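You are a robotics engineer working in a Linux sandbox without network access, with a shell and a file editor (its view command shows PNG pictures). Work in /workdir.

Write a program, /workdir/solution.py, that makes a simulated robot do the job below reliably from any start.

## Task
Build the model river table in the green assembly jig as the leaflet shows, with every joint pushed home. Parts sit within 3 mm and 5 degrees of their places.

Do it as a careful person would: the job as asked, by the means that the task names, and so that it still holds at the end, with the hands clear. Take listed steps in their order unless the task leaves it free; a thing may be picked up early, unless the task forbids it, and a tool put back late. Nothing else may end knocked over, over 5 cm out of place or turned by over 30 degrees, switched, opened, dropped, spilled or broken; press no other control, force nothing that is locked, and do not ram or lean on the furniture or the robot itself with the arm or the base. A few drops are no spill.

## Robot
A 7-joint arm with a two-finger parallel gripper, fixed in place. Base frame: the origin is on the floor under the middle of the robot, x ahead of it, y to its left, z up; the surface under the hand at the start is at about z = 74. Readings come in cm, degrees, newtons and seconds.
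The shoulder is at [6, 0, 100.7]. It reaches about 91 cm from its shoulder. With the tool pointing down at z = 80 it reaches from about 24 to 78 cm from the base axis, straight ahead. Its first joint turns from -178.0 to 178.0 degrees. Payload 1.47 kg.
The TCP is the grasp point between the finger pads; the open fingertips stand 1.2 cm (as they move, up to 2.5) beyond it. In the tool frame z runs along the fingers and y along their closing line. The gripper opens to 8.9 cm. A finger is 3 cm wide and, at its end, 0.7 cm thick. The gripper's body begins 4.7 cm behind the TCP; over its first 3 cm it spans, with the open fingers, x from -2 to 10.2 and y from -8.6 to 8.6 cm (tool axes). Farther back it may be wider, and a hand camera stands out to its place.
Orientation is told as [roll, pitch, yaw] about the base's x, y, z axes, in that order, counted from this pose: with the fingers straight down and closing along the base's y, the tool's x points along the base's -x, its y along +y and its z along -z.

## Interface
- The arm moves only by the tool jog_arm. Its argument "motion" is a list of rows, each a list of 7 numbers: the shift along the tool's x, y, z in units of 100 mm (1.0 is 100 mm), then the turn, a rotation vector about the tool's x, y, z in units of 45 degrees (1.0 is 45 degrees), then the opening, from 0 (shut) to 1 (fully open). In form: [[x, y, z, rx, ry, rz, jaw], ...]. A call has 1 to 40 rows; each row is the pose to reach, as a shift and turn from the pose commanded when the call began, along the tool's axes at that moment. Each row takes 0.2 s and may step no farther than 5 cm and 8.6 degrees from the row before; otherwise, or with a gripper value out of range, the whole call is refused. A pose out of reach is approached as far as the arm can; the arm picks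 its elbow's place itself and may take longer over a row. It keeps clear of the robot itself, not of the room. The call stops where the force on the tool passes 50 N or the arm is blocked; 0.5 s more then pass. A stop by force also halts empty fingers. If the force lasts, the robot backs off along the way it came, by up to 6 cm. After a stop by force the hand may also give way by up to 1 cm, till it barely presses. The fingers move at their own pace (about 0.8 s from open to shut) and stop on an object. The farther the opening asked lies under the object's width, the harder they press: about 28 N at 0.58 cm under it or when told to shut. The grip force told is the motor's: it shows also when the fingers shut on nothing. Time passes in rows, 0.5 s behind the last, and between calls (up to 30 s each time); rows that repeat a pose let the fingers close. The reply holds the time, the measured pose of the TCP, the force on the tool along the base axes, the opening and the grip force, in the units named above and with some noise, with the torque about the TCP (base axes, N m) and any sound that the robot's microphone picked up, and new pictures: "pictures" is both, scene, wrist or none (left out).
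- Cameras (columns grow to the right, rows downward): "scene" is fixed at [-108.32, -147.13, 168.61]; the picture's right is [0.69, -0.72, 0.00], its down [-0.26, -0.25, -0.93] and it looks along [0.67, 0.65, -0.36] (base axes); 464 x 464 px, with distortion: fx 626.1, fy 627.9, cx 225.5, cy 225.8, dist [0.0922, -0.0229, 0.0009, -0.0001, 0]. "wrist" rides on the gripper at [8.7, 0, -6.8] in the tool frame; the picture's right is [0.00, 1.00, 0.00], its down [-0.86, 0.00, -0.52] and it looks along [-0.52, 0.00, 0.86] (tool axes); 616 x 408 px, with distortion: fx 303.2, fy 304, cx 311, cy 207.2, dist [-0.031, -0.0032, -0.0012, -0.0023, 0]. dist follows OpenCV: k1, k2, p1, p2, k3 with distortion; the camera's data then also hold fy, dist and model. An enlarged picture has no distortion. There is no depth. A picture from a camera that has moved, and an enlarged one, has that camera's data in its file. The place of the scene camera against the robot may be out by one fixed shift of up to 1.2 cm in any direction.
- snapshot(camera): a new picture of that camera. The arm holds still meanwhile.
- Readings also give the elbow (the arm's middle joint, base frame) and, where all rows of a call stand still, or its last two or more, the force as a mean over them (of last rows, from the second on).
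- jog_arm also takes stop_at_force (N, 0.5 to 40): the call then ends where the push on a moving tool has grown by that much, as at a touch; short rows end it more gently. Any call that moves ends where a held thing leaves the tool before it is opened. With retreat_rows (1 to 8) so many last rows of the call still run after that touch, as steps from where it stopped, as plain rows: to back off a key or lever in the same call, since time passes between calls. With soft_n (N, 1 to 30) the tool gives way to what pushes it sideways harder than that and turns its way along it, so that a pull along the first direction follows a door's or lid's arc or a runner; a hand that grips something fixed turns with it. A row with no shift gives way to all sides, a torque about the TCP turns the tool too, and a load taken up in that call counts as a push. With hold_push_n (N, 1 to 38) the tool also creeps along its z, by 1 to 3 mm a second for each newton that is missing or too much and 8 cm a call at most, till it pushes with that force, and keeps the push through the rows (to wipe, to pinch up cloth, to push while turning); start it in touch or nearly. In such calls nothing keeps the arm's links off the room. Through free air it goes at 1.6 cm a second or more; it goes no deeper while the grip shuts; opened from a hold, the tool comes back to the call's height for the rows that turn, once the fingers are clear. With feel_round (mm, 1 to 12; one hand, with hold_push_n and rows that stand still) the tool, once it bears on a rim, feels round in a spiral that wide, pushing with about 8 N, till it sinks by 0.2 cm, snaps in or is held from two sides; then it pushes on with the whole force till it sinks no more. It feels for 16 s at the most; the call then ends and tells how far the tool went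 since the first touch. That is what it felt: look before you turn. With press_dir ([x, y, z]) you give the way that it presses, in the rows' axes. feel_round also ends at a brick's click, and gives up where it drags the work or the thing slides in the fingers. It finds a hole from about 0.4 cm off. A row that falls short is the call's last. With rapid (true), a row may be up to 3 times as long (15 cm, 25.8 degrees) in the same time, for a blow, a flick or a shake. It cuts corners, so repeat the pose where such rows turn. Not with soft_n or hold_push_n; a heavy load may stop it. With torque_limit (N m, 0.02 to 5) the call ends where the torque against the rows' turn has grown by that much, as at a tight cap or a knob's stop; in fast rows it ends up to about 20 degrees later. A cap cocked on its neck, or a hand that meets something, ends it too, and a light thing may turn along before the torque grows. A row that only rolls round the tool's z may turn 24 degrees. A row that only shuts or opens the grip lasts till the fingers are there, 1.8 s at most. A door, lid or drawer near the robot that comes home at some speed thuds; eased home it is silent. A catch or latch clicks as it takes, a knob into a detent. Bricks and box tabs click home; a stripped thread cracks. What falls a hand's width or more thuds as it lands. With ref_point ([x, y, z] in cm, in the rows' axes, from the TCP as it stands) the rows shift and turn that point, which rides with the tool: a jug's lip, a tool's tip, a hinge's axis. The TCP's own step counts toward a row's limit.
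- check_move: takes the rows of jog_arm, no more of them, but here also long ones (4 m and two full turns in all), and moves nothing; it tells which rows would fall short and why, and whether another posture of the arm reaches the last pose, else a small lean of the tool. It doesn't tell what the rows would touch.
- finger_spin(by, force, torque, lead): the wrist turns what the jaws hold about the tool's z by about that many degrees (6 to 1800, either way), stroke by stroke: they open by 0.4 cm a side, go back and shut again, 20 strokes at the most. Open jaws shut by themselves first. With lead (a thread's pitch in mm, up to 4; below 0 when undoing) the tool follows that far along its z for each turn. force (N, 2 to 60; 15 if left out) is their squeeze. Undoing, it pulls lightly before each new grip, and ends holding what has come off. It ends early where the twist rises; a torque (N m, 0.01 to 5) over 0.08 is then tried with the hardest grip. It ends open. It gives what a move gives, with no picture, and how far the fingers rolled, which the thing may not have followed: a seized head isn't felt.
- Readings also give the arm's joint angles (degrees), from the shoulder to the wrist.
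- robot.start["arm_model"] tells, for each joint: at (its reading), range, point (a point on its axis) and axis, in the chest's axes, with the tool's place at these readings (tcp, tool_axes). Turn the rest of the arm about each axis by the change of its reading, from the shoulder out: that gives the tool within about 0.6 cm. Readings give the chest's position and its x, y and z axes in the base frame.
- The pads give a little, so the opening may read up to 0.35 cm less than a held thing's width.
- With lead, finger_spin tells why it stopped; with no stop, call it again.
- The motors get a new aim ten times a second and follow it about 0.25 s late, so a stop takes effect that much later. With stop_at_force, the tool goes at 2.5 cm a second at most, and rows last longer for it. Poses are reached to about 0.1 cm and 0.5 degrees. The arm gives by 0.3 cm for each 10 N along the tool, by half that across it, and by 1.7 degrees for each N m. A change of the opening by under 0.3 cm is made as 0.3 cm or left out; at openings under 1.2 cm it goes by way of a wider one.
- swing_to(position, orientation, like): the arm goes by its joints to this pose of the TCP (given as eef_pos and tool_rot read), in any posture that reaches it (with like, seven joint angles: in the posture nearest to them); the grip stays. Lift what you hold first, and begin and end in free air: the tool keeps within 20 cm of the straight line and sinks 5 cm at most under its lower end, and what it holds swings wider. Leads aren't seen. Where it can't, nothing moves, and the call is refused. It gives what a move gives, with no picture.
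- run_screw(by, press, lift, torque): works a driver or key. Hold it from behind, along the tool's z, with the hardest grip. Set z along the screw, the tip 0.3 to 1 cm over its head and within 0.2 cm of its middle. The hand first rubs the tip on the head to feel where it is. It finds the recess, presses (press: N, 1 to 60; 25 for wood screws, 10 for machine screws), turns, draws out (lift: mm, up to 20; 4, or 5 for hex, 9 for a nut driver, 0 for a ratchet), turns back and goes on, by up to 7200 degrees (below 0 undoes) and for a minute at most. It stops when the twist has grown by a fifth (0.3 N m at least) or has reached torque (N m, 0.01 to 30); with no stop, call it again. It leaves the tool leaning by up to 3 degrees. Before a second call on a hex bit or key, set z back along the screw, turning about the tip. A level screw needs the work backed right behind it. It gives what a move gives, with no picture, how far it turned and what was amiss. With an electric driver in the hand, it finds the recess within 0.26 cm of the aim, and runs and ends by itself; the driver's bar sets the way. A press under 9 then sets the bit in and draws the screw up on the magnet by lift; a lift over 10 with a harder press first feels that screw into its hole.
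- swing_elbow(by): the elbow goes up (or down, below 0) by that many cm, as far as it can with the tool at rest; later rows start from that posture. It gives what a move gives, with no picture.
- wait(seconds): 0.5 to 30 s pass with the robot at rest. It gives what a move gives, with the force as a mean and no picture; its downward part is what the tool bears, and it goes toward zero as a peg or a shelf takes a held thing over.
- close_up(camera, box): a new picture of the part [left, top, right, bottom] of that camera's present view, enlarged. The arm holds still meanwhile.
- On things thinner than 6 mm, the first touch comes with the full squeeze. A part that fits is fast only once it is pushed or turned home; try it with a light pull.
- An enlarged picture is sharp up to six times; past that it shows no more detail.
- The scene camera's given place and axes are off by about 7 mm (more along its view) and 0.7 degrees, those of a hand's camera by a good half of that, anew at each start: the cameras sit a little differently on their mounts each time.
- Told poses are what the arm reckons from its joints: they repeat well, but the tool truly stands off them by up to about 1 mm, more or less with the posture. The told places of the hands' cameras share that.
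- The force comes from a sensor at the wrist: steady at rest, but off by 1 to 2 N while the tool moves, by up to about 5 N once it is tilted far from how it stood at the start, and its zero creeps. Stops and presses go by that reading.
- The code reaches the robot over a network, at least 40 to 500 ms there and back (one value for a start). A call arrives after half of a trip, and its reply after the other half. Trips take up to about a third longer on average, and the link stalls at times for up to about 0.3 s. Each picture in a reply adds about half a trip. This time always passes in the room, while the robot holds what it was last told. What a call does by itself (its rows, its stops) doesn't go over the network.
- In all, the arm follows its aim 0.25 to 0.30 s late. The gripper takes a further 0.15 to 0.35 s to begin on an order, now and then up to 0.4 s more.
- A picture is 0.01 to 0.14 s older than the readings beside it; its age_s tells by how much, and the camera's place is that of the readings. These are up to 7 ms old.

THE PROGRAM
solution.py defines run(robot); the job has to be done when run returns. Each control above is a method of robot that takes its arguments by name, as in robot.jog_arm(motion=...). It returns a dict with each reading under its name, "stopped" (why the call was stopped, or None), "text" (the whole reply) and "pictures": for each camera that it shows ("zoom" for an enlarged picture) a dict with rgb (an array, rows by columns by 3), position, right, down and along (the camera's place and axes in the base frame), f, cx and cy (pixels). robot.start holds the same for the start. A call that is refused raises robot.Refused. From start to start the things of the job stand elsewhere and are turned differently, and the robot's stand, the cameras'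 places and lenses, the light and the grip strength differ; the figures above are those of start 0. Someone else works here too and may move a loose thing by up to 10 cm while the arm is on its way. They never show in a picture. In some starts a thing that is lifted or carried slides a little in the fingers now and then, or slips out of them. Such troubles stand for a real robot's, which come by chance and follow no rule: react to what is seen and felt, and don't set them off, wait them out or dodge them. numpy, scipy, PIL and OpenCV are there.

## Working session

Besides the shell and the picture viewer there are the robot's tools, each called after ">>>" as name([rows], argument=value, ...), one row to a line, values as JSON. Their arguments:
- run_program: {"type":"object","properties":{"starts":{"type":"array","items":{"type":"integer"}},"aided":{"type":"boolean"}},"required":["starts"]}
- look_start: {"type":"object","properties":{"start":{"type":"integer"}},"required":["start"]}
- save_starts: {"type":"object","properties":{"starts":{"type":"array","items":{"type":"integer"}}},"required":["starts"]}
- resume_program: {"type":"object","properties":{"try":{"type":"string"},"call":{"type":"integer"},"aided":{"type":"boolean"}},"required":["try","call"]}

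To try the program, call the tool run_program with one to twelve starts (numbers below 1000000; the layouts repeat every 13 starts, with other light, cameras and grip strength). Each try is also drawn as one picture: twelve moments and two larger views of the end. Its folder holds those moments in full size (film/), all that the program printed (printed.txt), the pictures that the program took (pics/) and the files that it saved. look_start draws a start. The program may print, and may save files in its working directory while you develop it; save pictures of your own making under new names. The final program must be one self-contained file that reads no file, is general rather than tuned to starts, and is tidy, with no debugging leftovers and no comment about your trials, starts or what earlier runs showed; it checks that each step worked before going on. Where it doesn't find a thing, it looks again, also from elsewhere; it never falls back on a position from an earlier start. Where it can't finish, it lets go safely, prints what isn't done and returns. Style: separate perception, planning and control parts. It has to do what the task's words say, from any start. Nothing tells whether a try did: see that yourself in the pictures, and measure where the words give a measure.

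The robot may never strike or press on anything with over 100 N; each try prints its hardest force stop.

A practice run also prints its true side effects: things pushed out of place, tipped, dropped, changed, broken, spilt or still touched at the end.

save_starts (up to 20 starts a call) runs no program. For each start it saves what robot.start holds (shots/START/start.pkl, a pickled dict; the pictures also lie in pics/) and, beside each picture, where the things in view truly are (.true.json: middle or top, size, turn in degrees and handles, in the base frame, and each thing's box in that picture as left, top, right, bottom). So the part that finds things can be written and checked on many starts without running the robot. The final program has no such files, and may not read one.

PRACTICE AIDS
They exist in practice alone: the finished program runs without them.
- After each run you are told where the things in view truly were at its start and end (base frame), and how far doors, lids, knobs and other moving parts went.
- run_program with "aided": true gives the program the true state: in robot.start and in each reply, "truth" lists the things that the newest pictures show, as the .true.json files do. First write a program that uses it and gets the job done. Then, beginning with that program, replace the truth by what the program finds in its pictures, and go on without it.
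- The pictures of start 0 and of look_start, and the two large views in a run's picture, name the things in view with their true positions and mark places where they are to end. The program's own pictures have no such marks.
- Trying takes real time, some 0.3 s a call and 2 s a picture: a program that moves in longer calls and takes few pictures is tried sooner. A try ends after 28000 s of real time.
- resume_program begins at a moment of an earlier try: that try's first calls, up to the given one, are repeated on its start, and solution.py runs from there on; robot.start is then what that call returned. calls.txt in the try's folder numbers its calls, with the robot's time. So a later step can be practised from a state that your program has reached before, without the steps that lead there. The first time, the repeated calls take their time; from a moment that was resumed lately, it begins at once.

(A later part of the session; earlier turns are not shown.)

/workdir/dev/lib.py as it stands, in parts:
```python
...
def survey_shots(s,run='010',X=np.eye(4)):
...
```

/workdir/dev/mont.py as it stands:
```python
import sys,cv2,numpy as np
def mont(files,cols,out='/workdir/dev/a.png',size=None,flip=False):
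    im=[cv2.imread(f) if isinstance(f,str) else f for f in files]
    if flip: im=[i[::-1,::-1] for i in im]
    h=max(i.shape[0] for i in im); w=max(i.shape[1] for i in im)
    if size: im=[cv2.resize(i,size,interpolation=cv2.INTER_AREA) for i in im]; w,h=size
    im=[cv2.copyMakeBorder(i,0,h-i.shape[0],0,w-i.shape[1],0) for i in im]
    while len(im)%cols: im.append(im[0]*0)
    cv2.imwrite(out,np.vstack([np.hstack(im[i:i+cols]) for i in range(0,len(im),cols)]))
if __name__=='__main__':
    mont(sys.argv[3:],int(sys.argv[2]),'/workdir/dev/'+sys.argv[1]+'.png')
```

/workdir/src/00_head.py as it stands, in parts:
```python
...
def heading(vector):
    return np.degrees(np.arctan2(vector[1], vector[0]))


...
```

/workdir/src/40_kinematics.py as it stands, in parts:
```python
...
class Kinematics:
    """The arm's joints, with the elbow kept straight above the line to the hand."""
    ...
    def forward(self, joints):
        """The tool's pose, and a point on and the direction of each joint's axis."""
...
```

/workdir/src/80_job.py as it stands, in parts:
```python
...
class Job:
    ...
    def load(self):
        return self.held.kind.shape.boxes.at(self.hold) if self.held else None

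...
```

View /workdir/dev/a.png

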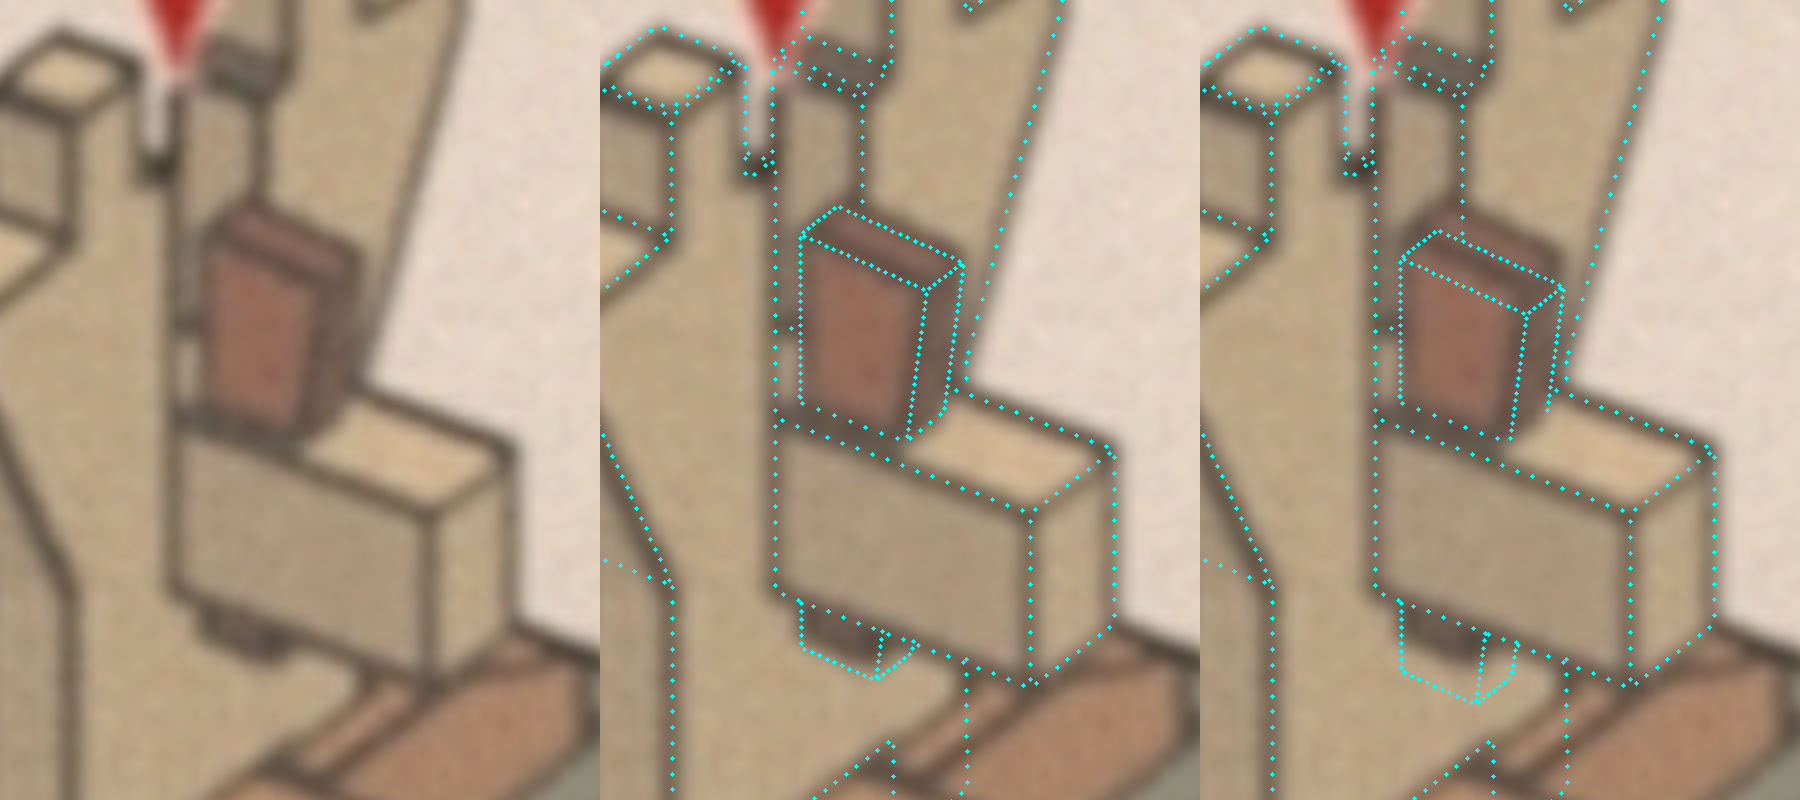

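```bash
cd /workdir/dev; cat t9.py; cat > t13.py <<'E'
from lib import *
import json
for s in range(13):
    th={}
    for f in glob.glob(f'/workdir/shots/{s}/pics/*.true.json'):
        d=json.load(open(f)); d=d if isinstance(d,list) else d['things']
        for t in d: th[(t['name'],tuple(t['centre']))]=t
    if s<12:
        for t in survey_shots(s)[1]: th[(t['name'],tuple(t['centre']))]=t
    out=[]
    for t in th.values():
        c=np.array(t['centre'][:2])-[6,0]; r=np.linalg.norm(c)
        lg=t['yaw']+(90 if t['size'][1]>t['size'][0] else 0)
        if r>64 or r<26:
            if t['name']!='leaflet': out.append(f"{t['name']} r={r:.1f} ang={abs((lg-heading(c)+90)%180-90):.0f}")
    print(s,len(th),out)
E
python3 t13.py
```

```text
from lib import *
for s in map(int,sys.argv[1:]):
    w,pl=load_world(s); out=[]; t=time.time()
    for step in leaflet_steps():
        for th in sorted(w.loose(step.kind),key=lambda t:pl.kinematics.polar(t.pose)[0]):
            c=pl.choose_grip(th,step)
            if c: break
        if c:
            g,o,seat=c; hold=invert(g.tool)
            r=pl.route(shift(z=2)@th.pose@g.tool,shift(z=step.entry+1)@seat@g.tool,g.width,w.obstacles(th),th.kind.shape.boxes.at(hold))
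            out.append(f'{step.kind.name[:3]}:{g.cost:g}/{o-g.width:.1f}/'+(f'{max(p[2,3] for p in r):.0f}' if r else 'NOROUTE'))
        else: out.append(f'{step.kind.name[:3]}:NONE'); seat=w.seats(step)[0]
        th.pose=th.seat=seat
    print(s,*out,round(time.time()-t,1))
0 17 ['tusk wedge r=64.3 ang=44', 'walnut top half r=68.6 ang=39', 'wax tin r=73.2 ang=39', 'river paperweight r=79.5 ang=37']
1 15 ['slotted stretcher r=24.1 ang=78']
2 15 ['tusk wedge r=69.1 ang=55', 'top bearer r=65.6 ang=50', 'table leg r=66.3 ang=32', 'tusk wedge r=71.8 ang=52', 'walnut top half r=69.0 ang=28', 'slotted block r=67.6 ang=57']
3 15 ['table leg r=64.3 ang=31', 'tusk wedge r=70.2 ang=52', 'top bearer r=64.7 ang=57', 'table leg r=66.9 ang=35', 'tusk wedge r=73.0 ang=49', 'top bearer r=79.3 ang=34', 'slotted block r=68.5 ang=53']
4 15 ['table leg r=66.0 ang=24', 'tusk wedge r=70.8 ang=59', 'top bearer r=67.7 ang=73', 'table leg r=68.2 ang=28', 'tusk wedge r=73.2 ang=56', 'top bearer r=76.9 ang=88', 'walnut top half r=84.1 ang=23', 'slotted block r=69.4 ang=61']
5 15 ['table leg r=68.8 ang=21', 'tusk wedge r=73.1 ang=62', 'table foot r=86.2 ang=57', 'table leg r=70.8 ang=25', 'tusk wedge r=75.3 ang=59', 'walnut top half r=72.3 ang=39', 'resin river r=68.1 ang=26', 'slotted block r=71.8 ang=64']
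6 16 ['tusk wedge r=68.8 ang=56', 'table leg r=66.0 ang=30', 'tusk wedge r=71.3 ang=53', 'walnut top half r=66.6 ang=47', 'wax tin r=73.2 ang=46', 'slotted block r=67.3 ang=58']
7 15 ['tusk wedge r=66.4 ang=54', 'top bearer r=67.8 ang=48', 'tusk wedge r=69.1 ang=51', 'slotted block r=64.8 ang=56']
8 17 ['table leg r=64.6 ang=5', 'tusk wedge r=66.4 ang=76', 'table leg r=65.3 ang=10', 'tusk wedge r=67.6 ang=72', 'walnut top half r=75.1 ang=44', 'resin river r=68.5 ang=42', 'wax tin r=65.3 ang=51', 'river paperweight r=73.8 ang=26', 'slotted block r=65.8 ang=78']
9 16 ['tusk wedge r=65.7 ang=55', 'walnut top half r=64.3 ang=47', 'wax tin r=73.2 ang=39']
10 15 ['tusk wedge r=65.2 ang=54', 'top bearer r=77.9 ang=27', 'tusk wedge r=67.9 ang=51', 'top bearer r=84.1 ang=60', 'walnut top half r=65.7 ang=37']
11 16 ['slotted stretcher r=25.1 ang=63', 'wax tin r=73.2 ang=39']
12 14 ['table foot r=76.1 ang=81', 'slotted stretcher r=24.9 ang=71']
```

```bash
cd /workdir/dev; cat > t13.py <<'E'
from lib import *
import json
seen={}
for s in range(13):
    th={}
    for f in glob.glob(f'/workdir/shots/{s}/pics/*.true.json'):
        d=json.load(open(f)); d=d if isinstance(d,list) else d['things']
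        for t in d: th[(t['name'],tuple(t['centre']))]=t
    if s<12:
        for t in survey_shots(s)[1]: th[(t['name'],tuple(t['centre']))]=t
    for t in th.values():
        if t['name'] not in ('table foot','table leg','tusk wedge','top bearer','walnut top half','foot rail','slotted stretcher','resin river','slotted block','leaflet'):
            print(s,t['name'],t['centre'],t['size'])
st=pickle.load(open('/workdir/shots/0/start.pkl','rb')); print(st['arm_model']['range'])
k=Kinematics(st)
for j4 in (10,20,25,30,36,45):
    _,p,a=k.forward(np.array([0,10,0,j4,0,70,0.])); print(j4,np.linalg.norm(p[5]-p[1]))
E
python3 t13.py; cat ../runs/012_start11/calls.txt | sed -n '1,3p'
```

```text
0 wax tin [41.8, -63.8, 74.9] [5.3, 5.3, 1.8]
0 river paperweight [54.8, -62.8, 74.9] [12.0, 4.2, 1.9]
6 wax tin [78.2, -12.0, 74.9] [5.3, 5.3, 1.8]
8 wax tin [71.1, -5.0, 74.9] [5.3, 5.3, 1.8]
8 river paperweight [79.6, 4.9, 74.9] [12.0, 4.2, 1.9]
9 wax tin [41.8, -63.8, 74.9] [5.3, 5.3, 1.8]
11 wax tin [41.8, -63.8, 74.9] [5.3, 5.3, 1.8]
[[-175.0, 175.0], [-116.0, 118.0], [-175.0, 175.0], [-3.0, 181.0], [-175.0, 175.0], [-95.0, 178.0], [-175.0, 175.0]]
10 64.46941781460659
20 64.85754441149372
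25 64.86780957718145
30 64.75543666277427
36 64.45903102511666
45 63.68586138351714
1 1.4 s jog_arm
2 6.7 s swing_to
3 7.8 s jog_arm
```

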